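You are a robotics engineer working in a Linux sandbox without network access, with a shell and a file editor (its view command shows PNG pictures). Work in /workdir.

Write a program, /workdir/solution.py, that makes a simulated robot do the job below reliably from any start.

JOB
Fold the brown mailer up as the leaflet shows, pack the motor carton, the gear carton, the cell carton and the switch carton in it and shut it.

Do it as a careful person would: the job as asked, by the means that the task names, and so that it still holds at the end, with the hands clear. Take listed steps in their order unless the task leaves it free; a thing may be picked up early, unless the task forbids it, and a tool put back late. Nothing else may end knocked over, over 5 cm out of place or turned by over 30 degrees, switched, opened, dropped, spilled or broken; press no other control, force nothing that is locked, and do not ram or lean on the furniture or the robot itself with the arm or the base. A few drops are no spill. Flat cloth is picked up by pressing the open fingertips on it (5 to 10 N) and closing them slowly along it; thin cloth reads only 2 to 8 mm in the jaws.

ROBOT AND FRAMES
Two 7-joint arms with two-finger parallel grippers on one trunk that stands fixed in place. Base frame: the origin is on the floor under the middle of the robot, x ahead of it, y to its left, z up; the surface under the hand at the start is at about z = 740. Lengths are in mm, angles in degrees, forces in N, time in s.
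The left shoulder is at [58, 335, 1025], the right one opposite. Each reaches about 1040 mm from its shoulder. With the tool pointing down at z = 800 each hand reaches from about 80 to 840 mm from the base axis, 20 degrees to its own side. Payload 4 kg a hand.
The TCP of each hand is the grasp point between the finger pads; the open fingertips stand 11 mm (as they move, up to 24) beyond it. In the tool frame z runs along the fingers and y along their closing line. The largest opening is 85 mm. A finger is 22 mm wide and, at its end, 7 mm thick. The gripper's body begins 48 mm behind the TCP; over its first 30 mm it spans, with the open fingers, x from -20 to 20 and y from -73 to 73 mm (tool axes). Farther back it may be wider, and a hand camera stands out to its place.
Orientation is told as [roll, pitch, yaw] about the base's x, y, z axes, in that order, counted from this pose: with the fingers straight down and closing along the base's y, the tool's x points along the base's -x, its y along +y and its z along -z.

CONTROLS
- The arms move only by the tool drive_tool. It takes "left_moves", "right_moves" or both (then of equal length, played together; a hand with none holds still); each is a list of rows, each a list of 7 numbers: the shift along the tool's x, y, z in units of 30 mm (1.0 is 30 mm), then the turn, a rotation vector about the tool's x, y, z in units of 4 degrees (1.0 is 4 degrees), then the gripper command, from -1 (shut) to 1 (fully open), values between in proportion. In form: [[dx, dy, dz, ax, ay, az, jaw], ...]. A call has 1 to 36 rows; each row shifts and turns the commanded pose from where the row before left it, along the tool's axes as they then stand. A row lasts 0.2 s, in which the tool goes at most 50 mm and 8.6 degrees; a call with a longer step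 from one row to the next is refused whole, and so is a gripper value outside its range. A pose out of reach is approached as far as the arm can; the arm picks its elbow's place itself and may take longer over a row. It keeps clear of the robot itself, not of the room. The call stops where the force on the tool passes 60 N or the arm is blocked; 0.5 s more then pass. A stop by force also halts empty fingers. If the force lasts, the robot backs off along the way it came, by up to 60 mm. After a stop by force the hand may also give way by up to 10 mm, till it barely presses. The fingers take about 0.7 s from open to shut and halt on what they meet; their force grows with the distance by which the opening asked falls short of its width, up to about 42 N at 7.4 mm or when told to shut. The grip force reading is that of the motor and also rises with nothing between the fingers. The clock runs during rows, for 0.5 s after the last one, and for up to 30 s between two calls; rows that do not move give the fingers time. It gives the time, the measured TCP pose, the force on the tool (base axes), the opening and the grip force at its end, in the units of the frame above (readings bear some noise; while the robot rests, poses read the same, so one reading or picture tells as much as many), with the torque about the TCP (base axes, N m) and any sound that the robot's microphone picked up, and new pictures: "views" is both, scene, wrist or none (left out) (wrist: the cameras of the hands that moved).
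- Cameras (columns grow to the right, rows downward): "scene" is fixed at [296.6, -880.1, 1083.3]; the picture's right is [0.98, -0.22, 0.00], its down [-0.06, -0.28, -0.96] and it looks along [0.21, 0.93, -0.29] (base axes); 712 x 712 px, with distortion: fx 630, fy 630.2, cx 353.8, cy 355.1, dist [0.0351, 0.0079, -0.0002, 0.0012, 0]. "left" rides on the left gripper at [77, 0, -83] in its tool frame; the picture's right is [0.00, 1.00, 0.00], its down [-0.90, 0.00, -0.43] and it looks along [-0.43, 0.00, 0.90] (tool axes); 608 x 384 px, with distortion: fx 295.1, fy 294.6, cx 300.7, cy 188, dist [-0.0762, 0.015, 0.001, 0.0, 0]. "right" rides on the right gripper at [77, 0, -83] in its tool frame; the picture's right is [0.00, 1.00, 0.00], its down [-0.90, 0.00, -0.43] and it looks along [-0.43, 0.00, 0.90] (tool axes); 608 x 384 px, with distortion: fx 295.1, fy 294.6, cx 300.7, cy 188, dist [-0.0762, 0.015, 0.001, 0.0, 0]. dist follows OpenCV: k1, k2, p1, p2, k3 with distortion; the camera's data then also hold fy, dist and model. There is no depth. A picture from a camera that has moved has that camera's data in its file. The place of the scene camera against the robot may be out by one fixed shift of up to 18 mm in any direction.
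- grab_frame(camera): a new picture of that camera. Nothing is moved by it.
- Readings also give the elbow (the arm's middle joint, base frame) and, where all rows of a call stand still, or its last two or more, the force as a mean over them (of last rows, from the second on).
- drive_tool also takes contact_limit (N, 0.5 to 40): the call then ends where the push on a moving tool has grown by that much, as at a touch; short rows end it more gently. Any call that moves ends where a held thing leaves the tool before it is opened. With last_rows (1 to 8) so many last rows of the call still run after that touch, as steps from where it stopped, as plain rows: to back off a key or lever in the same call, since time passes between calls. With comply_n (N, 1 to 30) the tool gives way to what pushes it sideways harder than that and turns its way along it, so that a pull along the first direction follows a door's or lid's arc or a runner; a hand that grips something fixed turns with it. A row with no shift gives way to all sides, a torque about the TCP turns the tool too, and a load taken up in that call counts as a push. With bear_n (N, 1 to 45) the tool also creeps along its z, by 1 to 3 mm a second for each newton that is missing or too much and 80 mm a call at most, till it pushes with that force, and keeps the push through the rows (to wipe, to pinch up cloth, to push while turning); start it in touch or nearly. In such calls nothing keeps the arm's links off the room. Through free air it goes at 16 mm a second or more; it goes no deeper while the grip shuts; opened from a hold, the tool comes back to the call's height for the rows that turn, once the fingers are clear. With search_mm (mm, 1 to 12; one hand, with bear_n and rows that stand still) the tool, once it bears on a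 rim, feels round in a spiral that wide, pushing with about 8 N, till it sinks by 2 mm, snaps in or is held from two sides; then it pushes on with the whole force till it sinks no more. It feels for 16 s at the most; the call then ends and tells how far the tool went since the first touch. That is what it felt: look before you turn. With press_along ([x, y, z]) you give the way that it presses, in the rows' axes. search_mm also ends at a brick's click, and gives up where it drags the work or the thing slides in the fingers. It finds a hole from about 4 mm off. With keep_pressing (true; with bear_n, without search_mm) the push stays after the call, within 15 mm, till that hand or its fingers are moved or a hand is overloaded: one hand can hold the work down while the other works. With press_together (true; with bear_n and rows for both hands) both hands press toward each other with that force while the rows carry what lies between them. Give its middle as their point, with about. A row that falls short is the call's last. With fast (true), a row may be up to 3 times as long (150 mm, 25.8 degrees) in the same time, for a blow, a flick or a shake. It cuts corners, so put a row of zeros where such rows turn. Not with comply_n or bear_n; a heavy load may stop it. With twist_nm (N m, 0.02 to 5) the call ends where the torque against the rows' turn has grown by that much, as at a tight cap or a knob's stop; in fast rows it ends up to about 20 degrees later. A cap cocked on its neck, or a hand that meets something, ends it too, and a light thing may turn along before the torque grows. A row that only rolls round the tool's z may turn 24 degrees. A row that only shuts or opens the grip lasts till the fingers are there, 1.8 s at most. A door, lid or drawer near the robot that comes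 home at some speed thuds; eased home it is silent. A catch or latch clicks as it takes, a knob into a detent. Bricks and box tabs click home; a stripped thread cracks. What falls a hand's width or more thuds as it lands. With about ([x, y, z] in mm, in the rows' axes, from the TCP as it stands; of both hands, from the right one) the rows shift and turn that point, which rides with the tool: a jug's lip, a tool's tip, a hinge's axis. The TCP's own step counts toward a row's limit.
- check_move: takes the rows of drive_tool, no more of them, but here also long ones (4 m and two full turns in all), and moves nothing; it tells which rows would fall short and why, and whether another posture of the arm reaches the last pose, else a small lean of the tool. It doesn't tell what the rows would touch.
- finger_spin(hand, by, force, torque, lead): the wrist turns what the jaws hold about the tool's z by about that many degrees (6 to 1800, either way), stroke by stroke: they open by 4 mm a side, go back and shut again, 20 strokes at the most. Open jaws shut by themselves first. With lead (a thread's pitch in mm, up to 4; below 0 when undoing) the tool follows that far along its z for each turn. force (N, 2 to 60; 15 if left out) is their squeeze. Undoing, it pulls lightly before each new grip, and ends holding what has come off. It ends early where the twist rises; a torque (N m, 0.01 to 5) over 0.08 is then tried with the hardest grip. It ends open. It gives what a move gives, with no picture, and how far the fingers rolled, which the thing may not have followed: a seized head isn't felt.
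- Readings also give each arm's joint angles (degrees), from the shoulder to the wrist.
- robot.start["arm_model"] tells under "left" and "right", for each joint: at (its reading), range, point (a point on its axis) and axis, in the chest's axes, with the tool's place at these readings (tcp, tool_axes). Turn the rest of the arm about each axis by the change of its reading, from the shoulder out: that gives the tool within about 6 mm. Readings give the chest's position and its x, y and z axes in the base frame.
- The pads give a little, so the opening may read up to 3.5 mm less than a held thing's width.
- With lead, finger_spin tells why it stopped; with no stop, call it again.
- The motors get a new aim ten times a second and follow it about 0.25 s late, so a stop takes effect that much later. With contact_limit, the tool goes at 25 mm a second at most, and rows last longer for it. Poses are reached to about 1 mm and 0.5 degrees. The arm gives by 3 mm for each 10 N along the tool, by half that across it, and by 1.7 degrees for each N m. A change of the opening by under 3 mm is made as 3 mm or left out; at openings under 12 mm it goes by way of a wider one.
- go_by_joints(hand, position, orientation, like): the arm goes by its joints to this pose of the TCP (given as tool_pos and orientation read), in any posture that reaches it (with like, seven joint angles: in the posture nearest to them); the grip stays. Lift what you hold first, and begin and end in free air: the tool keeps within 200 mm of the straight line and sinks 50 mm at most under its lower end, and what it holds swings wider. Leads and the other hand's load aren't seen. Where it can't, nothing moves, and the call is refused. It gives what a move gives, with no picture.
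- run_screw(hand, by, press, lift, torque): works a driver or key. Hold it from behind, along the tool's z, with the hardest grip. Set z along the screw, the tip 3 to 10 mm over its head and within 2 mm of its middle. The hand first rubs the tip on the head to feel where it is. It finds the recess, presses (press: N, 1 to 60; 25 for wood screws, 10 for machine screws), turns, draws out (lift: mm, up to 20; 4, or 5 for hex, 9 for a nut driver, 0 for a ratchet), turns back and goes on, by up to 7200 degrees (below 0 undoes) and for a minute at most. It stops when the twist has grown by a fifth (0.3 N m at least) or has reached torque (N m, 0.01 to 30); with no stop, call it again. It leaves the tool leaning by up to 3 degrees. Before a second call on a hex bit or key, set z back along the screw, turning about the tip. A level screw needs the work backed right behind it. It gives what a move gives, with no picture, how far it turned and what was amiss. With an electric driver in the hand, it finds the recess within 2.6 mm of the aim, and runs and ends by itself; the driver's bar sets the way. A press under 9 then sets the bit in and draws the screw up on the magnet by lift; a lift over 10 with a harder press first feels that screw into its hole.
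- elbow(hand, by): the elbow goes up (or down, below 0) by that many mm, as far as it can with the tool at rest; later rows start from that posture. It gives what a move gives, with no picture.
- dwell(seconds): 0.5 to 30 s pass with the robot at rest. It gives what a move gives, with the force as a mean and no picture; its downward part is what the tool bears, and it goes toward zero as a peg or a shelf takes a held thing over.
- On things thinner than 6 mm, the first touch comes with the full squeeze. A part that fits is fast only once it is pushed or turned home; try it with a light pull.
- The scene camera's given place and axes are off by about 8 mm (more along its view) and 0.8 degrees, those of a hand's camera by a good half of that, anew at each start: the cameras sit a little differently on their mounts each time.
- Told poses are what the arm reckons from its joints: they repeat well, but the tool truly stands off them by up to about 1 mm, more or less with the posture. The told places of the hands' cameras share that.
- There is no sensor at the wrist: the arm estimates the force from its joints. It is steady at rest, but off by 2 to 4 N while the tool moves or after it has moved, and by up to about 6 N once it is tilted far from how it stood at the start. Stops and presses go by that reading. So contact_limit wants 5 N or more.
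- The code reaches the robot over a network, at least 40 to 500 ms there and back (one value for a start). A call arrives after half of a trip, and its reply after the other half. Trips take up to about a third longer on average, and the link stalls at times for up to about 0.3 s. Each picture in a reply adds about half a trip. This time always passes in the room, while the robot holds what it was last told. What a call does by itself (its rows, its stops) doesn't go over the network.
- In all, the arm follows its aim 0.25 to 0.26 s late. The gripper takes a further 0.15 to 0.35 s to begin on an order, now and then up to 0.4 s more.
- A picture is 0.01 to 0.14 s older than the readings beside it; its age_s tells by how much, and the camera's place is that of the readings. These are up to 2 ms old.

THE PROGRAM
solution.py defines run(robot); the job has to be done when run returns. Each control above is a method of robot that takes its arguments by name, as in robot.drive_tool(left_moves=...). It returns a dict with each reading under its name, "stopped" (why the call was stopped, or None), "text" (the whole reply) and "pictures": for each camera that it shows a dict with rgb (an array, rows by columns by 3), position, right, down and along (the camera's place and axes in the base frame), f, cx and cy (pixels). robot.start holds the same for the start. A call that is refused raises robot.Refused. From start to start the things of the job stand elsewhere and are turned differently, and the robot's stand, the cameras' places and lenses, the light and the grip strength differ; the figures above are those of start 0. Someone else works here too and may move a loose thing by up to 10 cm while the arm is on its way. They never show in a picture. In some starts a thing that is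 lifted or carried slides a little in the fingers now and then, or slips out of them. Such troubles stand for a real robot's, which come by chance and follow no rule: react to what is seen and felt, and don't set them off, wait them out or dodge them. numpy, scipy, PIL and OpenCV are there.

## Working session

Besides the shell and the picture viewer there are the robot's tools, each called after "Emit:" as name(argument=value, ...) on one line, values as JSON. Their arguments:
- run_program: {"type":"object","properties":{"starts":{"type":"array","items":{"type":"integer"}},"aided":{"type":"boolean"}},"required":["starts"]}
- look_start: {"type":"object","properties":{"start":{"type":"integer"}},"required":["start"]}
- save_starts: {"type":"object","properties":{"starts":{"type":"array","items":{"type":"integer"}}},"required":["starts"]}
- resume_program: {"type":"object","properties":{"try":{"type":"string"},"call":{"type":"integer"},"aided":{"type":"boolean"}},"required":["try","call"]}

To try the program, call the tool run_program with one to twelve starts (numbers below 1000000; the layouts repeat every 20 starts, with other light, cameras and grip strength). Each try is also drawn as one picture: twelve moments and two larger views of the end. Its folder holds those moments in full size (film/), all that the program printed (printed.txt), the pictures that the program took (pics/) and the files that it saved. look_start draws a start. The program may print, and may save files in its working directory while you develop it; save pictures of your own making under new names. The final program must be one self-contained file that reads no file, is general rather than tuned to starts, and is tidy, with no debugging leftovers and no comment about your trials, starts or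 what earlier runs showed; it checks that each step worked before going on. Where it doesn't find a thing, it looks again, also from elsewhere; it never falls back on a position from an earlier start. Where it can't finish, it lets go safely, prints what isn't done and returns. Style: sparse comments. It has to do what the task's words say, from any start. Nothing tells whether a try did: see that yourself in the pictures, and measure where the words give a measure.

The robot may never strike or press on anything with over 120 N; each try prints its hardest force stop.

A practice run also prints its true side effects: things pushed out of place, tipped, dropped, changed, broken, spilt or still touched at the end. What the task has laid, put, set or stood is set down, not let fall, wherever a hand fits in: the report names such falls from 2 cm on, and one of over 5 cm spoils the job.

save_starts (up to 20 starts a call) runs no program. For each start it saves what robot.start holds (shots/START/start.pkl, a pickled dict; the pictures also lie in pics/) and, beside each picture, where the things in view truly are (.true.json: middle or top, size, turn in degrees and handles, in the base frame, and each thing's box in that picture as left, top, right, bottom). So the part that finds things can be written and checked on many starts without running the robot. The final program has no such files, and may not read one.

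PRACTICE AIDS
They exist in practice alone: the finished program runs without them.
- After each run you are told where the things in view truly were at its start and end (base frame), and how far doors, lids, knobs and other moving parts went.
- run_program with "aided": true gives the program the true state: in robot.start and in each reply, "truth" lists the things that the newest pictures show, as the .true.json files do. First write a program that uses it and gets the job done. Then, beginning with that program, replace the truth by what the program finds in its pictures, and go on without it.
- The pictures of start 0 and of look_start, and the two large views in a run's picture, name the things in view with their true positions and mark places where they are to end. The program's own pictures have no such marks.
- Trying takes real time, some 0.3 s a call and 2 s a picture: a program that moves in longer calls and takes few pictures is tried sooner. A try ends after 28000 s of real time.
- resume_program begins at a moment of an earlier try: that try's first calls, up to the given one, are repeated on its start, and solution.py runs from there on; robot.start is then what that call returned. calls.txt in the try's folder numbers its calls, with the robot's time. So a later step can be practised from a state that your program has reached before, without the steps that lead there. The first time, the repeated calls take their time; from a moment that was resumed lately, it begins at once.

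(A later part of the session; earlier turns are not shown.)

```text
truly, parts that move: brown mailer left lid wing turns from 90 (shut) to 0 (open) degrees: 0 at the start, 0 to 119.8 on the way, 88.9 at the end; brown mailer left back ear turns from 90 (shut) to 0 (open) degrees: 0 at the start, 0 to 130.3 on the way, 89.5 at the end; brown mailer lid turns from 90 (shut) to 0 (open) degrees: -0 at the start, -4.8 to 90.6 on the way, 90.6 at the end; brown mailer back wall turns from 90 (shut) to 0 (open) degrees: -0 at the start, -0.1 to 139.3 on the way, 91 at the end; brown mailer right inner wall turns from 90 (shut) to 0 (open) degrees: 0 at the start, 0 to 99.9 on the way, 93.1 at the end; brown mailer tuck flap turns from 90 (shut) to 0 (open) degrees: -0 at the start, -0.9 to 108.4 on the way, 89 at the end; brown mailer right wall top turns from 90 (shut) to 0 (open) degrees: 0 at the start, 0 to 98.7 on the way, 86.2 at the end; brown mailer left outer wall turns from 90 (shut) to 0 (open) degrees: -0 at the start, -0.2 to 92.9 on the way, 89.5 at the end
  p01 square [88, 70] fw=91.0 bw=88.3 lbe=90 lfe=90 low=38 [485.0, -47.0, 742.0] -78.0  r w70.0 F[2 2 0] l w2.6 F[ 0  0 -1]
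The mailer is folded, packed and shut.
end t 836.8 calls 314 clicks 4

start 66: the program ran to its end; ended at 776 s after 306 calls; force stops 0; side effects: none; picture: runs/046_start66/film.png
truly, at the start (base frame, mm): brown mailer middle [524.0, 138.0, 741.0], turned -70.0 degrees; motor carton middle [552.0, 405.0, 755.0], turned -47.0 degrees; brown mailer inside top [528.0, 139.0, 743.0], turned -70.0 degrees; gear carton middle [529.0, -212.0, 754.0], turned -19.0 degrees; cell carton middle [501.0, -295.0, 753.0], turned -23.0 degrees; switch carton middle [612.0, 469.0, 753.0], turned -43.0 degrees; brown mailer left inner wall middle [460.0, 308.0, 741.0], turned to 0.0 degrees (shut 90.0, open 0.0); brown mailer left wall top middle [471.0, 278.0, 741.0], turned to 0.0 degrees (shut 90.0, open 0.0); brown mailer left outer wall middle [483.0, 248.0, 741.0], turned to -0.0 degrees (shut 90.0, open 0.0); brown mailer left back ear middle [564.0, 270.0, 741.0], turned to 0.0 degrees (shut 90.0, open 0.0); brown mailer right front ear middle [483.0, 6.0, 741.0], turned to -0.0 degrees (shut 90.0, open 0.0); brown mailer left front ear middle [407.0, 211.0, 741.0], turned to -0.0 degrees (shut 90.0, open 0.0); white kit tray middle [582.0, 437.0, 745.0], turned -43.0 degrees; brown mailer left lid wing middle [649.0, 290.0, 741.0], turned to 0.0 degrees (shut 90.0, open 0.0); brown mailer right inner wall middle [587.0, -32.0, 741.0], turned to 0.0 degrees (shut 90.0, open 0.0); brown mailer right wall top middle [576.0, -2.0, 741.0], turned to 0.0 degrees (shut 90.0, open 0.0)
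truly, at the end (base frame, mm): white kit tray middle [515.0, -254.0, 745.0], turned -19.0 degrees; white kit tray middle [582.0, 437.0, 745.0], turned -43.0 degrees; brown mailer right wall top middle [470.0, -12.0, 800.0], turned to 84.9 degrees (shut 90.0, open 0.0); brown mailer left wall top middle [471.0, 159.0, 800.0], turned to 83.5 degrees (shut 90.0, open 0.0); brown mailer right outer wall middle [470.0, -15.0, 771.0], turned to 89.5 degrees (shut 90.0, open 0.0); brown mailer left outer wall middle [471.0, 162.0, 771.0], turned to 89.6 degrees (shut 90.0, open 0.0); brown mailer right lid wing middle [470.0, -4.0, 777.0], turned to 88.9 degrees (shut 90.0, open 0.0); brown mailer right inner wall middle [470.0, -8.0, 772.0], turned to 94.4 degrees (shut 90.0, open 0.0); brown mailer left lid wing middle [471.0, 151.0, 777.0], turned to 88.9 degrees (shut 90.0, open 0.0); brown mailer left inner wall middle [471.0, 155.0, 772.0], turned to 95.7 degrees (shut 90.0, open 0.0); brown mailer lid middle [471.0, 73.0, 798.0], turned to 90.3 degrees (shut 90.0, open 0.0); brown mailer tuck flap middle [417.0, 74.0, 771.0], turned to 89.3 degrees (shut 90.0, open 0.0); brown mailer front wall middle [414.0, 74.0, 770.0], turned to 89.3 degrees (shut 90.0, open 0.0); brown mailer back wall middle [526.0, 73.0, 771.0], turned to 91.1 degrees (shut 90.0, open 0.0)
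truly, parts that move: brown mailer left inner wall turns from 90 (shut) to 0 (open) degrees: 0 at the start, 0 to 100.6 on the way, 95.7 at the end; brown mailer left wall top turns from 90 (shut) to 0 (open) degrees: 0 at the start, 0 to 98.7 on the way, 83.5 at the end; brown mailer left outer wall turns from 90 (shut) to 0 (open) degrees: -0 at the start, -0 to 93 on the way, 89.6 at the end; brown mailer left back ear turns from 90 (shut) to 0 (open) degrees: 0 at the start, 0 to 131 on the way, 89.5 at the end; brown mailer right front ear turns from 90 (shut) to 0 (open) degrees: -0 at the start, -0 to 145.2 on the way, 89.5 at the end; brown mailer left front ear turns from 90 (shut) to 0 (open) degrees: -0 at the start, -0 to 142.4 on the way, 89.5 at the end; brown mailer left lid wing turns from 90 (shut) to 0 (open) degrees: 0 at the start, 0 to 119.7 on the way, 88.9 at the end; brown mailer right inner wall turns from 90 (shut) to 0 (open) degrees: 0 at the start, 0 to 100.6 on the way, 94.4 at the end
  p01 square [86.5, 64] fw=87.9 bw=90.3 lbe=90 lfe=90 low=38 [485.0, 26.0, 742.0] -78.0  r w64.0 F[ 1 -1 -1] l w2.8 F[-1  1  2]
The mailer is folded, packed and shut.
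end t 775.7 calls 306 clicks 4

start 67: the program ran to its end; ended at 903 s after 306 calls; force stops 0; side effects: none; picture: runs/046_start67/film.png
truly, at the start (base frame, mm): brown mailer middle [430.0, 14.0, 741.0], turned -162.0 degrees; motor carton middle [403.0, 254.0, 755.0], turned 5.0 degrees; brown mailer inside top [431.0, 10.0, 743.0], turned -162.0 degrees; gear carton middle [391.0, -331.0, 754.0], turned 22.0 degrees; cell carton middle [423.0, -413.0, 753.0], turned 17.0 degrees; switch carton middle [389.0, 341.0, 753.0], turned 9.0 degrees; brown mailer tuck flap middle [509.0, -223.0, 741.0], turned to -0.0 degrees (shut 90.0, open 0.0); brown mailer lid middle [483.0, -147.0, 741.0], turned to -0.0 degrees (shut 90.0, open 0.0); brown mailer right lid wing middle [390.0, -179.0, 741.0], turned to 0.0 degrees (shut 90.0, open 0.0); brown mailer left lid wing middle [577.0, -117.0, 741.0], turned to 0.0 degrees (shut 90.0, open 0.0); white kit tray middle [407.0, -372.0, 745.0], turned 22.0 degrees; brown mailer back wall middle [457.0, -67.0, 741.0], turned to -0.0 degrees (shut 90.0, open 0.0); brown mailer right back ear middle [352.0, -100.0, 741.0], turned to 0.0 degrees (shut 90.0, open 0.0); brown mailer left back ear middle [561.0, -31.0, 741.0], turned to 0.0 degrees (shut 90.0, open 0.0); brown mailer front wall middle [403.0, 95.0, 741.0], turned to 0.0 degrees (shut 90.0, open 0.0); brown mailer left front ear middle [508.0, 129.0, 741.0], turned to -0.0 degrees (shut 90.0, open 0.0)
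truly, at the end (base frame, mm): white kit tray middle [407.0, -372.0, 745.0], turned 22.0 degrees; white kit tray middle [396.0, 297.0, 745.0], turned 9.0 degrees; brown mailer right wall top middle [469.0, -128.0, 800.0], turned to 87.9 degrees (shut 90.0, open 0.0); brown mailer left wall top middle [467.0, 42.0, 800.0], turned to 85.3 degrees (shut 90.0, open 0.0); brown mailer right outer wall middle [469.0, -131.0, 771.0], turned to 89.5 degrees (shut 90.0, open 0.0); brown mailer right lid wing middle [469.0, -120.0, 777.0], turned to 88.9 degrees (shut 90.0, open 0.0); brown mailer left outer wall middle [467.0, 46.0, 771.0], turned to 89.5 degrees (shut 90.0, open 0.0); brown mailer right inner wall middle [469.0, -124.0, 771.0], turned to 91.4 degrees (shut 90.0, open 0.0); brown mailer left lid wing middle [467.0, 35.0, 777.0], turned to 88.9 degrees (shut 90.0, open 0.0); brown mailer left inner wall middle [467.0, 39.0, 772.0], turned to 93.9 degrees (shut 90.0, open 0.0); red lead middle [603.0, 450.0, 743.0]; brown mailer lid middle [468.0, -43.0, 798.0], turned to 90.2 degrees (shut 90.0, open 0.0); teal club t-shirt middle [670.0, -581.0, 772.0], its own corners (two of the hem, then the upper outer ends) [[665.0, -502.0, 741.0], [673.0, -574.0, 741.0], [571.0, -630.0, 741.0], [746.0, -526.0, 741.0]], the middle of its top edge [647.0, -665.0, 745.0], 20% lying open; brown mailer tuck flap middle [414.0, -44.0, 771.0], turned to 89.4 degrees (shut 90.0, open 0.0); brown mailer front wall middle [411.0, -44.0, 770.0], turned to 89.2 degrees (shut 90.0, open 0.0); brown mailer back wall middle [524.0, -42.0, 771.0], turned to 91.1 degrees (shut 90.0, open 0.0)
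truly, parts that move: brown mailer tuck flap turns from 90 (shut) to 0 (open) degrees: -0 at the start, -0.4 to 109 on the way, 89.4 at the end; brown mailer lid turns from 90 (shut) to 0 (open) degrees: -0 at the start, -10.8 to 90.2 on the way, 90.2 at the end; brown mailer right lid wing turns from 90 (shut) to 0 (open) degrees: 0 at the start, -2.7 to 119.3 on the way, 88.9 at the end; brown mailer left lid wing turns from 90 (shut) to 0 (open) degrees: 0 at the start, -0.2 to 119.6 on the way, 88.9 at the end; brown mailer back wall turns from 90 (shut) to 0 (open) degrees: -0 at the start, -0 to 139.1 on the way, 91.1 at the end; brown mailer right back ear turns from 90 (shut) to 0 (open) degrees: 0 at the start, 0 to 131.5 on the way, 89.5 at the end; brown mailer left back ear turns from 90 (shut) to 0 (open) degrees: 0 at the start, -1.6 to 131.2 on the way, 89.5 at the end; brown mailer front wall turns from 90 (shut) to 0 (open) degrees: 0 at the start, -22.7 to 107.8 on the way, 89.2 at the end
  p01 square [86.5, 64] fw=87.0 bw=90.8 lbe=90 lfe=90 low=39 [485.0, -45.0, 742.0] -78.0  r w63.6 F[1 0 1] l w2.8 F[1 1 4]
The mailer is folded, packed and shut.
end t 902.9 calls 306 clicks 4
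```

```bash
cd /workdir; ls; cat mk.sh; wc -l core.py vis.py st.py dev.py; ls runs | tail -30
```

```text
__pycache__
chk.py
core.py
dev.py
lg.py
lib.py
lib2.py
mk.sh
mock.py
mont.py
old
pics
pr.sh
res.sh
rp.py
runs
shots
solution.py
st.py
start0
t.py
vis.py
w
#!/bin/bash
# mk.sh [python statements appended to the dev build]   |   mk.sh final
cd /workdir
if [ "$1" = final ]; then cat core.py vis.py st.py > solution.py; else cat core.py vis.py st.py dev.py > solution.py; for s in "$@"; do echo "$s" >> solution.py; done; fi
python3 -m py_compile solution.py
  230 core.py
  246 vis.py
  599 st.py
  109 dev.py
 1184 total
034_start34
034_start41
035_start34
036_start27
037_start34
038_start27
039_start34
040_start29
041_start34
042_start34
043_start41
043_start42
043_start43
043_start44
043_start45
043_start46
043_start48
043_start49
044_start41
045_start41
046_start51
046_start52
046_start53
046_start55
046_start56
046_start57
046_start58
046_start59
046_start66
046_start67
```

```bash
cd /workdir; cat core.py; cat vis.py
```

```text
"""Folds the mailer blank into a box, packs the four cartons in it and shuts it.

A pose is (place, axes, opening). A hand h is 1 for the right and -1 for the left. The mailer's frame lies on
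the table under the middle of its floor, with x to its right and y toward its lid.
"""
import re
from collections import defaultdict
from contextlib import suppress
from functools import partial

import cv2
import numpy as np
from scipy.optimize import least_squares
from scipy.spatial.transform import Rotation as Rot

HAND = {1: 'right', -1: 'left'}
DOWN = np.diag([-1.0, 1.0, -1.0])
WAIT = [(None, None, None)]
TABLE = 740


class Failed(Exception):
    pass


def A(*v):
    return np.array(v, float)


def cs(a):
    return np.cos(np.radians(a)), np.sin(np.radians(a))


def rx(a):
    c, s = cs(a)
    return A((1, 0, 0), (0, c, -s), (0, s, c))


def ry(a):
    c, s = cs(a)
    return A((c, 0, s), (0, 1, 0), (-s, 0, c))


def rz(a):
    c, s = cs(a)
    return A((c, -s, 0), (s, c, 0), (0, 0, 1))


def axes(z, x):
    z = A(*z) / np.linalg.norm(z)
    x = A(*x) - z * (A(*x) @ z)
    x /= np.linalg.norm(x)
    return np.c_[x, np.cross(z, x), z]


def tip_length(w):
    return np.sqrt(57.5 ** 2 - (w / 2 - 5.7) ** 2) - 33


def tip(p, R, w=0, side=None):
    """Pose that puts the middle of the fingertips, or the pad's end on the given side, at p."""
    q = A(*p) - tip_length(w) * R[:, 2]
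    if side is not None:
        q -= R[:, 1] * np.sign(R[:, 1] @ A(*side)) * w / 2
    return q, R, w


def shifted(pose, *d, w=None):
    return pose[0] + A(*d), pose[1], pose[2] if w is None else w


def backed(pose, d, w=None):
    return shifted(pose, *(-d * pose[1][:, 2]), w=w)


def turned(pose, R, about):
    return A(*about) + R @ (pose[0] - A(*about)), R @ pose[1], pose[2]


class Frame:
    """A frame on the table. Called with poses in it, it gives them in the base frame."""

    def __init__(self, x, y, yaw, z=TABLE):
        self.o, self.yaw, self.M = A(x, y, z), yaw, rz(yaw)

    def __call__(self, *way):
        return [(self.o + self.M @ p, self.M @ R, w) for p, R, w in way]

    def place(self, p):
        return self.o + np.asarray(p) @ self.M.T

    def local(self, p):
        return (np.asarray(p) - self.o) @ self.M

    def near(self, other, mm, degrees):
        return np.linalg.norm(self.o - other.o) < mm and abs(self.yaw - other.yaw) < degrees

    def toward(self, other, n, pivot=(0, 110, 0)):
        """Frames from this one to the other, in which the pivot goes straight."""
        for t in np.linspace(0, 1, n):
            yaw = self.yaw + t * (other.yaw - self.yaw)
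            x, y, z = (1 - t) * self.place(pivot) + t * other.place(pivot) - rz(yaw) @ pivot
            yield Frame(x, y, yaw, z)


class Bot:
    def __init__(self, robot):
        self.robot, self.last, self.clicks, self.views = robot, robot.start, 0, []
        self.home = Frame(484, 0, -90)
        self.camera_error = {h: np.zeros(6) for h in HAND}
        self.pose = {h: (*self.measured(h), min(self.width(h), 85)) for h in HAND}

    def call(self, control, **arguments):
        try:
            self.last = {**self.last, **getattr(self.robot, control)(**arguments)}
        except self.robot.Refused as why:
            self.sync(HAND)
            raise Failed(why)
        self.clicks += ''.join(re.findall('heard.*', self.last['text'])).count('click')
        return self.last

    def measured(self, h):
        turn = Rot.from_euler('xyz', self.last[HAND[h] + '_orientation'], degrees=True)
        return A(*self.last[HAND[h] + '_tool_pos']), turn.as_matrix() @ DOWN

    def width(self, h):
        return float(self.last[HAND[h] + '_grip_width'])

    def check_grip(self, h, what, least, most):
        if not least <= self.width(h) <= most:
            raise Failed(f'{what} is not in the {HAND[h]} hand')

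    def sync(self, hands):
        for h in hands:
            self.pose[h] = *self.measured(h), self.pose[h][2]

    def steps(self, ways, v, turn):
        now, out = {h: self.pose[h] for h in ways}, []
        for k in range(max(map(len, ways.values()))):
            to = {h: tuple(b if a is None else a for a, b in zip(way[min(k, len(way) - 1)], now[h]))
                  for h, way in ways.items()}
            rv = {h: Rot.from_matrix(now[h][1].T @ to[h][1]).as_rotvec() for h in ways}
            n = int(np.ceil(max(max(np.linalg.norm(to[h][0] - now[h][0]) / v,
                                    np.degrees(np.linalg.norm(rv[h])) / turn, 1e-3) for h in ways)))
            for t in np.arange(1, n + 1) / n:
                out.append({h: (now[h][0] + t * (to[h][0] - now[h][0]),
                                now[h][1] @ Rot.from_rotvec(t * rv[h]).as_matrix(),
                                now[h][2] + t * (to[h][2] - now[h][2])) for h in ways})
            now = to
        return out

    def send(self, steps, **options):
        rows = defaultdict(list)
        for step in steps:
            for h, (p, R, w) in step.items():
                q, Q, _ = self.pose[h]
                turn = Rot.from_matrix(Q.T @ R).as_rotvec(degrees=True)
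                row = np.r_[Q.T @ (p - q) / 30, turn / 4, np.clip(w / 42.5 - 1, -1, 1)]
                rows[HAND[h] + '_moves'].append(row.tolist())
                self.pose[h] = p, R, w
        return self.call('drive_tool', **rows, **options)['stopped']

    def go(self, h, way=None, v=45, turn=8.5, **options):
        """Follows one hand's way, or a dict of ways, by v mm and turn degrees a row. False if a touch ended it."""
        ways = h if way is None else {h: way}
        todo, stops = self.steps(ways, v, turn), 0
        while todo:
            why = self.send(todo[:36], **options)
            if not why:
                todo = todo[36:]
                if any(np.linalg.norm(self.measured(h)[0] - self.pose[h][0]) > 40 for h in ways):
                    self.sync(ways)
                    raise Failed('a hand fell short of its way')
                continue
            self.sync(HAND)
            row, stops = re.search(r'row (\d+)', why), stops + 1
            if stops > 4 or not row or not re.search('left the tool|blocked', why):
                if 'contact_limit' in options:
                    return False
                raise Failed(why)
            todo = todo[min(int(row.group(1)), len(todo)) - 1:]
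            todo = self.steps({h: [step[h] for step in todo] for h in ways}, v * 1.05, 8.55)
        if 'bear_n' in options:
            self.sync(ways)
        return True

    def by(self, h, *d, w=None):
        return [shifted(self.pose[h], *d, w=w)]

    def posture(self, h, p, R, inward):
        """Joint angles for a pose, with the upper arm turned in by so much and the wrist unflipped."""
        model, chest = self.robot.start['arm_model'][HAND[h]], A(*self.robot.start['chest position'])

        def tool(q):
            Q, t = np.eye(3), chest
            for point, axis, angle in zip(model['point'], model['axis'], np.radians(q - model['at'])):
                J = Rot.from_rotvec(A(*axis) * angle).as_matrix()
                t, Q = t + Q @ (point - J @ point), Q @ J
            return Q @ model['tcp'] + t, Q @ np.transpose(model['tool_axes'])

        def miss(rest, p, R):
            t, Q = tool(np.r_[inward, rest])
            return np.r_[t - p, 200 * Rot.from_matrix(R.T @ Q).as_rotvec()]

        q = A(inward, 35, -15, 90, 10, 60, 70)
        p0, R0 = tool(q)
        turn = Rot.from_matrix(R0.T @ R).as_rotvec()
        for t in (0.25, 0.5, 0.75, 1):
            aim = p0 + t * (p - p0), R0 @ Rot.from_rotvec(t * turn).as_matrix()
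            q[1:] = least_squares(miss, q[1:], args=aim, max_nfev=8).x
        return (q + 180) % 360 - 180

    def swing(self, h, F, pose, inward=0):
        """Goes to a pose in free air by the joints, so that the elbow stays up and off the room's walls."""
        (p, R, _), = F(pose)
        angles = Rot.from_matrix(R @ DOWN.T).as_euler('xyz', degrees=True)
        self.call('go_by_joints', hand=HAND[h], position=p.tolist(), orientation=angles.tolist(),
                  like=self.posture(h, p, R, inward).tolist())
        self.sync(HAND if self.last['stopped'] else [h])
        if np.linalg.norm(self.pose[h][0] - p) > 15:
            raise Failed(self.last['stopped'] or 'a hand fell short of its place')

    def wait(self, seconds):
        self.call('dwell', seconds=seconds)

    def view(self, h):
        picture = self.call('grab_frame', camera=HAND[h])['pictures'][HAND[h]]
        view = View(picture, self.camera_error[h], [(*self.measured(g), self.width(g)) for g in HAND])
        self.views = self.views[-2:] + [view]
        return view


# Sight. A shape is a list of convex solids, each given by its corners.

CARTONS = dict(motor=(58, 36, 22), gear=(48, 36, 20), cell=(56, 32, 18), switch=(52, 34, 18))
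COLOURS = dict(motor=(50, 1.0), gear=(128, 0.3), cell=(217, 0.44), switch=(5, 0.62))  # hue, strength
EAR = (85, 58.5), (139, 58.5), (139, 98), (112, 112), (85, 113)
WING = (77.2, 117), (100, 131), (115, 148), (127, 168), (127, 203), (77.2, 220)


def panel(outline, *folds):
    X = np.array([(u, v, z) for u, v in outline for z in (0, 2.8)], float)
    for R, u, v in folds:
        X = (X - (u, v, 1.4)) @ R.T + (u, v, 1.4)
    return X


def mirrored(*half):
    return [*half, *[(-u, v) for u, v in half]]


def panels(a):
    """The mailer's shape for these angles of its creases. Wall 1 is the back one, wall -1 the front one."""
    wall = {e: (rx(e * a['wall', e]), 0, e * 56.5) for e in (1, -1)}
    lid = (rx(a['lid']), 0, 114.7), wall[1]
    shape = [panel(mirrored((88.2, -56.5), (88.2, 56.5))),
             panel(mirrored((77.2, 114.7), (77.2, 224.4)), *lid),
             panel(mirrored((73, 224.4), (73, 258), (68, 270), (56, 275.5)), (rx(a['tuck']), 0, 224.4), *lid)]
    shape += [panel(mirrored((85, e * 56.5), (85, e * 114.1 + 0.6)), wall[e]) for e in wall]
    for h in HAND:
        shape.append(panel([(h * u, v) for u, v in WING], (ry(-h * a['wing', h]), h * 77.2, 0), *lid))
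        shape += [panel([(h * u, e * v) for u, v in EAR], (ry(-h * a['ear', e, h]), h * 85, 0), wall[e]) for e in wall]
        folds = []
        for crease, *ends in (('outer', (88.2, 58), (146.2, 58)), ('top', (146.2, 55.5), (153.1, 55.5)),
                              ('inner', (153.1, 55.5), (210, 52))):
            folds.insert(0, (ry(-h * a[crease, h]), h * ends[0][0], 0))
            shape.append(panel([(h * u, e * v) for u, v in ends for e in wall], *folds))
    return shape


def block(length, width, height):
    return np.array([(u, v, z) for u in (-length / 2, length / 2) for v in (-width / 2, width / 2) for z in (0, height)])


class View:
    """A hand camera's picture. Its error holds what the camera's told place (mm) and axes (degrees) are out by."""

    def __init__(self, picture, error, hands):
        self.picture, self.error, self.rgb = picture, error, picture['rgb']
        self.place = A(*picture['position'])
        self.axes = np.c_[picture['right'], picture['down'], picture['along']]
        self.free = np.ones(self.rgb.shape[:2], np.uint8)
        for p, R, w in hands:
            balls = [(0, s * (w / 2 + y), z, r) for s in (1, -1) for y, z, r in ((6, 13, 16), (8, -6, 20), (16, -32, 28), (25, -55, 32))]
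            for *q, r in balls + [(80, 0, -92, 38)] + [(0, 0, z, 55) for z in range(-90, -340, -40)]:
                if self.scale(p + R @ q) * picture['f'] > r + 5:
                    middle = np.clip(self.project(p + R @ q), -5000, 5000).astype(int)
                    cv2.circle(self.free, middle.tolist(), int(r / self.scale(p + R @ q)), 0, -1)
        logs = np.log(cv2.GaussianBlur(self.rgb.astype(np.float32), (0, 0), 0.7) + 10)
        tint = logs - logs.mean(2, keepdims=True)
        plain = tint[self.free > 0]
        self.tint = tint - np.median(plain[np.ptp(plain, axis=1) <= np.percentile(np.ptp(plain, axis=1), 60)], axis=0)
        self.brown = np.clip((self.tint[..., 0] - self.tint[..., 2]) / 0.6, 0, 1)

    def scale(self, X):
        """Millimetres to a pixel at these points."""
        return (X - self.place) @ self.axes[:, 2] / self.picture['f']

    def project(self, X):
        d = ((X - self.place) @ self.axes - self.error[:3]) @ Rot.from_rotvec(self.error[3:], degrees=True).as_matrix()
        x, y = (d[..., k] / np.maximum(d[..., 2], 5) for k in (0, 1))
        P, r = self.picture, np.minimum(x * x + y * y, 3)
        k1, k2, p1, p2, k3 = P['dist']
        s = 1 + r * (k1 + r * (k2 + r * k3))
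        return np.stack([P['f'] * (x * s + 2 * p1 * x * y + p2 * (r + 2 * x * x)) + P['cx'],
                         P['fy'] * (y * s + 2 * p2 * x * y + p1 * (r + 2 * y * y)) + P['cy']], -1)

    def on_plane(self, pixel, z):
        start = self.place + self.axes[:, 2] * 100
        return np.r_[least_squares(lambda xy: self.project(np.r_[xy, z]) - pixel, self.shadow(start, z)).x, z]

    def shadow(self, X, z=TABLE):
        """Where the lines of sight through points meet a level plane."""
        d = X - self.place
        return self.place[:2] + d[..., :2] * (z - self.place[2]) / np.minimum(d[..., 2:], -10)

    def sample(self, image, q):
        q = np.clip(q, -1000, 3000).astype(np.float32)
        return cv2.remap(image, q[..., 0], q[..., 1], cv2.INTER_LINEAR)

    def cover(self, F, shape):
        """The picture's pixels that the shape would fill."""
        mask = np.zeros_like(self.free)
        for X in shape:
            corners = np.clip(self.project(F.place(X)), -3000, 3000) * 8
            cv2.fillConvexPoly(mask, cv2.convexHull(corners.astype(np.int32)), 1, shift=3)
        return mask

    def edges(self, F, shape, reach):
        """Points on the shape's outline (as weights of its corners), the card's edges next to them, their normals,
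        and how many points were in sight."""
        corners, first, rows = F.place(np.vstack(shape)), 0, []
        for X in shape:
            hull = first + cv2.convexHull(self.shadow(F.place(X)).astype(np.float32), returnPoints=False)[:, 0]
            first += len(X)
            for i, j in zip(hull, np.roll(hull, -1)):
                n = int(np.linalg.norm(corners[i] - corners[j]) / 5)
                rows += [(i, j, (k + 0.5) / n) for k in range(n)]
        i, j, t = (np.array(column) for column in zip(*rows))
        weights = np.eye(first)[i] * (1 - t[:, None]) + np.eye(first)[j] * t[:, None]
        q = self.project(weights @ corners)
        normal = (self.project(weights @ corners + 0.02 * (corners[j] - corners[i])) - q)[:, ::-1] * (-1, 1)
        normal /= np.linalg.norm(normal, axis=1, keepdims=True) + 1e-9
        seen = self.sample(self.free * (1 - self.cover(F, shape)) * 255, (q + 3 * normal)[None])[0] > 250
        seen &= self.sample(self.free, (q - 4 * normal)[None])[0] > 0
        t = np.arange(-reach - 2.5, reach + 2.6, 0.25)
        profile = self.sample(self.brown, q[:, None] + t[:, None] * normal[:, None])
        fall = cv2.filter2D(profile, -1, np.r_[np.ones(10), 0, -np.ones(10)][None] / 10)[:, 10:-10]
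        best = fall.argmax(1)
        found = seen & (fall.max(1) > 0.35) & (best > 0) & (best < fall.shape[1] - 1)
        return weights[found], (q + t[best + 10, None] * normal)[found], normal[found], seen.sum()


class Mailer:
    """What is known of the mailer: its frame, the angles of its creases, and which of them are loose."""

    def __init__(self, F):
        self.F, self.angles, self.loose = F, defaultdict(float), []

    def expect(self, angles, loose=True):
        self.angles.update(angles)
        self.loose = [key for key in self.loose if key not in angles] + list(angles) * loose

    def search(self, views, reach, turn, cell=5):
        """Takes the frame within reach in which the shape best covers the brown of the pictures."""
        F, shape, half, span = self.F, panels(self.angles), 75, int(reach / cell)
        grid = np.arange(-half - span, half + span + 1) * cell
        X = np.stack(np.broadcast_arrays(F.o[0] + grid, F.o[1] + grid[:, None], TABLE), -1)
        maps, best = [view.sample((view.brown - 0.6) * view.free, view.project(X)) for view in views], -np.inf
        for yaw in F.yaw + np.arange(-turn, turn + 1, 4):
            score = 0
            for view, brown in zip(views, maps):
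                mask = np.zeros((2 * half + 1,) * 2, np.float32)
                for Y in shape:
                    corners = (view.shadow(Frame(*F.o[:2], yaw).place(Y)) - F.o[:2]) / cell + half
                    cv2.fillConvexPoly(mask, cv2.convexHull((corners * 8).astype(np.int32)), 1, shift=3)
                score = score + cv2.matchTemplate(brown, 2 * mask - cv2.dilate(mask, np.ones((11, 11))), cv2.TM_CCORR)
            _, top, _, at = cv2.minMaxLoc(score)
            if top > best:
                best, self.F = top, Frame(*F.o[:2] + (A(*at) - span) * cell, yaw)

    def bend(self, views):
        """Turns one loose crease after the other to where the shape best covers the brown."""
        gains = [(view.brown - 0.5) * view.free for view in views]

        def score(key, by):
            angles = self.angles.copy()
            angles[key] += by
            shape = panels(angles)
            return sum(gain[view.cover(self.F, shape) > 0].sum() for view, gain in zip(views, gains)) - 3 * abs(by)

        for turns in ((0, -80, -60, -45, -30, -20, -10, 10, 20, 35), (0, -10, -5, 5, 10)):
            for key in self.loose:
                self.angles[key] += max((by for by in turns if -20 < self.angles[key] + by < 125 or not by),
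                                        key=lambda by: score(key, by))

    def fit(self, views, calibrate=False):
        """Draws the shape's outline onto the card's edges; gives the share of it that agrees."""
        errors, n = list({id(view.error): view.error for view in views}.values()) * calibrate, 4 + len(self.loose)
        spread = np.r_[30, 30, 10, 1, [6] * len(self.loose), [4, 4, 4, 0.5, 0.5, 0.5] * len(errors)]
        prior = np.r_[self.F.o[:2], self.F.yaw, 0, [self.angles[key] for key in self.loose], np.zeros(6 * len(errors))]
        x = np.concatenate([prior[:n], *errors])

        def gaps(x):
            self.F = Frame(*x[:3])
            self.angles.update(zip(self.loose, x[4:n]))
            for k, error in enumerate(errors):
                error[:] = x[n + 6 * k:][:6]
            corners = self.F.place(np.vstack(panels(self.angles)))
            return np.concatenate([((view.project(weights @ corners) - q) * normal).sum(1) + x[3]
                                   for view, (weights, q, normal, _) in zip(views, found)])

        for reach in (12, 8, 4, 3):
            found = [view.edges(self.F, panels(self.angles), reach) for view in views]
            x = least_squares(lambda x: np.r_[np.arcsinh(gaps(x) * 3 / reach) * reach / 3, (x - prior) / spread],
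                              x, x_scale=spread, max_nfev=8).x
            off = np.abs(gaps(x))
        corners = self.F.place(np.vstack(panels(self.angles)))
        scale = np.concatenate([view.scale(row[0] @ corners) for view, row in zip(views, found)])
        return ((off < 1.5) | (off * scale < 2.2)).sum() / max(sum(row[-1] for row in found), 40)

    def see(self, views):
        """Finds the mailer near where it was, or else farther off. False if the pictures don't bear it out."""
        F, angles = self.F, self.angles.copy()
        for reach in (0, 140):
            if reach:
                self.search(views, reach, 40)
            self.bend(views)
            if self.fit(views) > 0.6:
                return True
            self.F, self.angles = F, angles.copy()
        return False


def blobs(view, name):
    """Convex outlines of the patches that have a carton's colour."""
    hue, strength = COLOURS[name]
    r, g, b = np.moveaxis(view.tint, -1, 0)
    colour = (r - (g + b) / 2 + 0.866j * (g - b)) * np.exp(-1j * np.radians(hue))
    for level in (0.25, 0.38, 0.52, 0.65):
        mask = (colour.real - 0.8 * np.abs(colour.imag) > level * strength) & (np.abs(np.angle(colour)) < (0.33 if hue < 90 else 0.6))
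        mask = cv2.morphologyEx(mask.astype(np.uint8), cv2.MORPH_CLOSE, np.ones((3, 3)))
        for contour in cv2.findContours(mask, cv2.RETR_EXTERNAL, cv2.CHAIN_APPROX_SIMPLE)[0]:
            hull = cv2.convexHull(contour)[:, 0]
            if cv2.contourArea(hull) > 150:
                yield hull


class Carton(Frame):
    """A carton's frame (x along its length), its size as it lies, and how badly the picture fits that, in mm."""

    def __init__(self, x, y, yaw, foot, size, misfit):
        super().__init__(x, y, yaw, foot)
        self.size, self.misfit = size, misfit


def find_carton(view, name, foot=TABLE + 4):
    """The carton, flat or on its side, or None."""
    def fit(hull, size):
        def gaps(x):
            corners = view.project(Frame(*x[:3], foot).place(block(*size)))
            return ((corners @ ways).max(0) - (hull @ ways).max(0) + x[3]) * scale

        middle = view.on_plane(hull.mean(0), foot + 10)
        scale = view.scale(middle)
        if not 600 < cv2.contourArea(hull) * scale ** 2 < 7000:
            return None
        start = min(([*middle[:2], yaw, 0] for yaw in range(0, 180, 15)), key=lambda x: np.var(gaps(x)))
        x = least_squares(gaps, start, loss='soft_l1', max_nfev=15).x
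        misfit = np.sqrt(np.mean(gaps(x) ** 2)) + max(abs(x[3]) - 1.5, 0) * scale + (size[2] > size[1]) / 2
        return Carton(*x[:3], foot, size, misfit) if misfit < 3 else None

    (length, width, height), ways = CARTONS[name], np.array(cs(np.arange(0, 360, 15)))
    sizes = (length, width, height), (length, height, width)
    fits = [fit(hull, size) for hull in blobs(view, name) for size in sizes]
    return min(filter(None, fits), key=lambda C: C.misfit, default=None)
```

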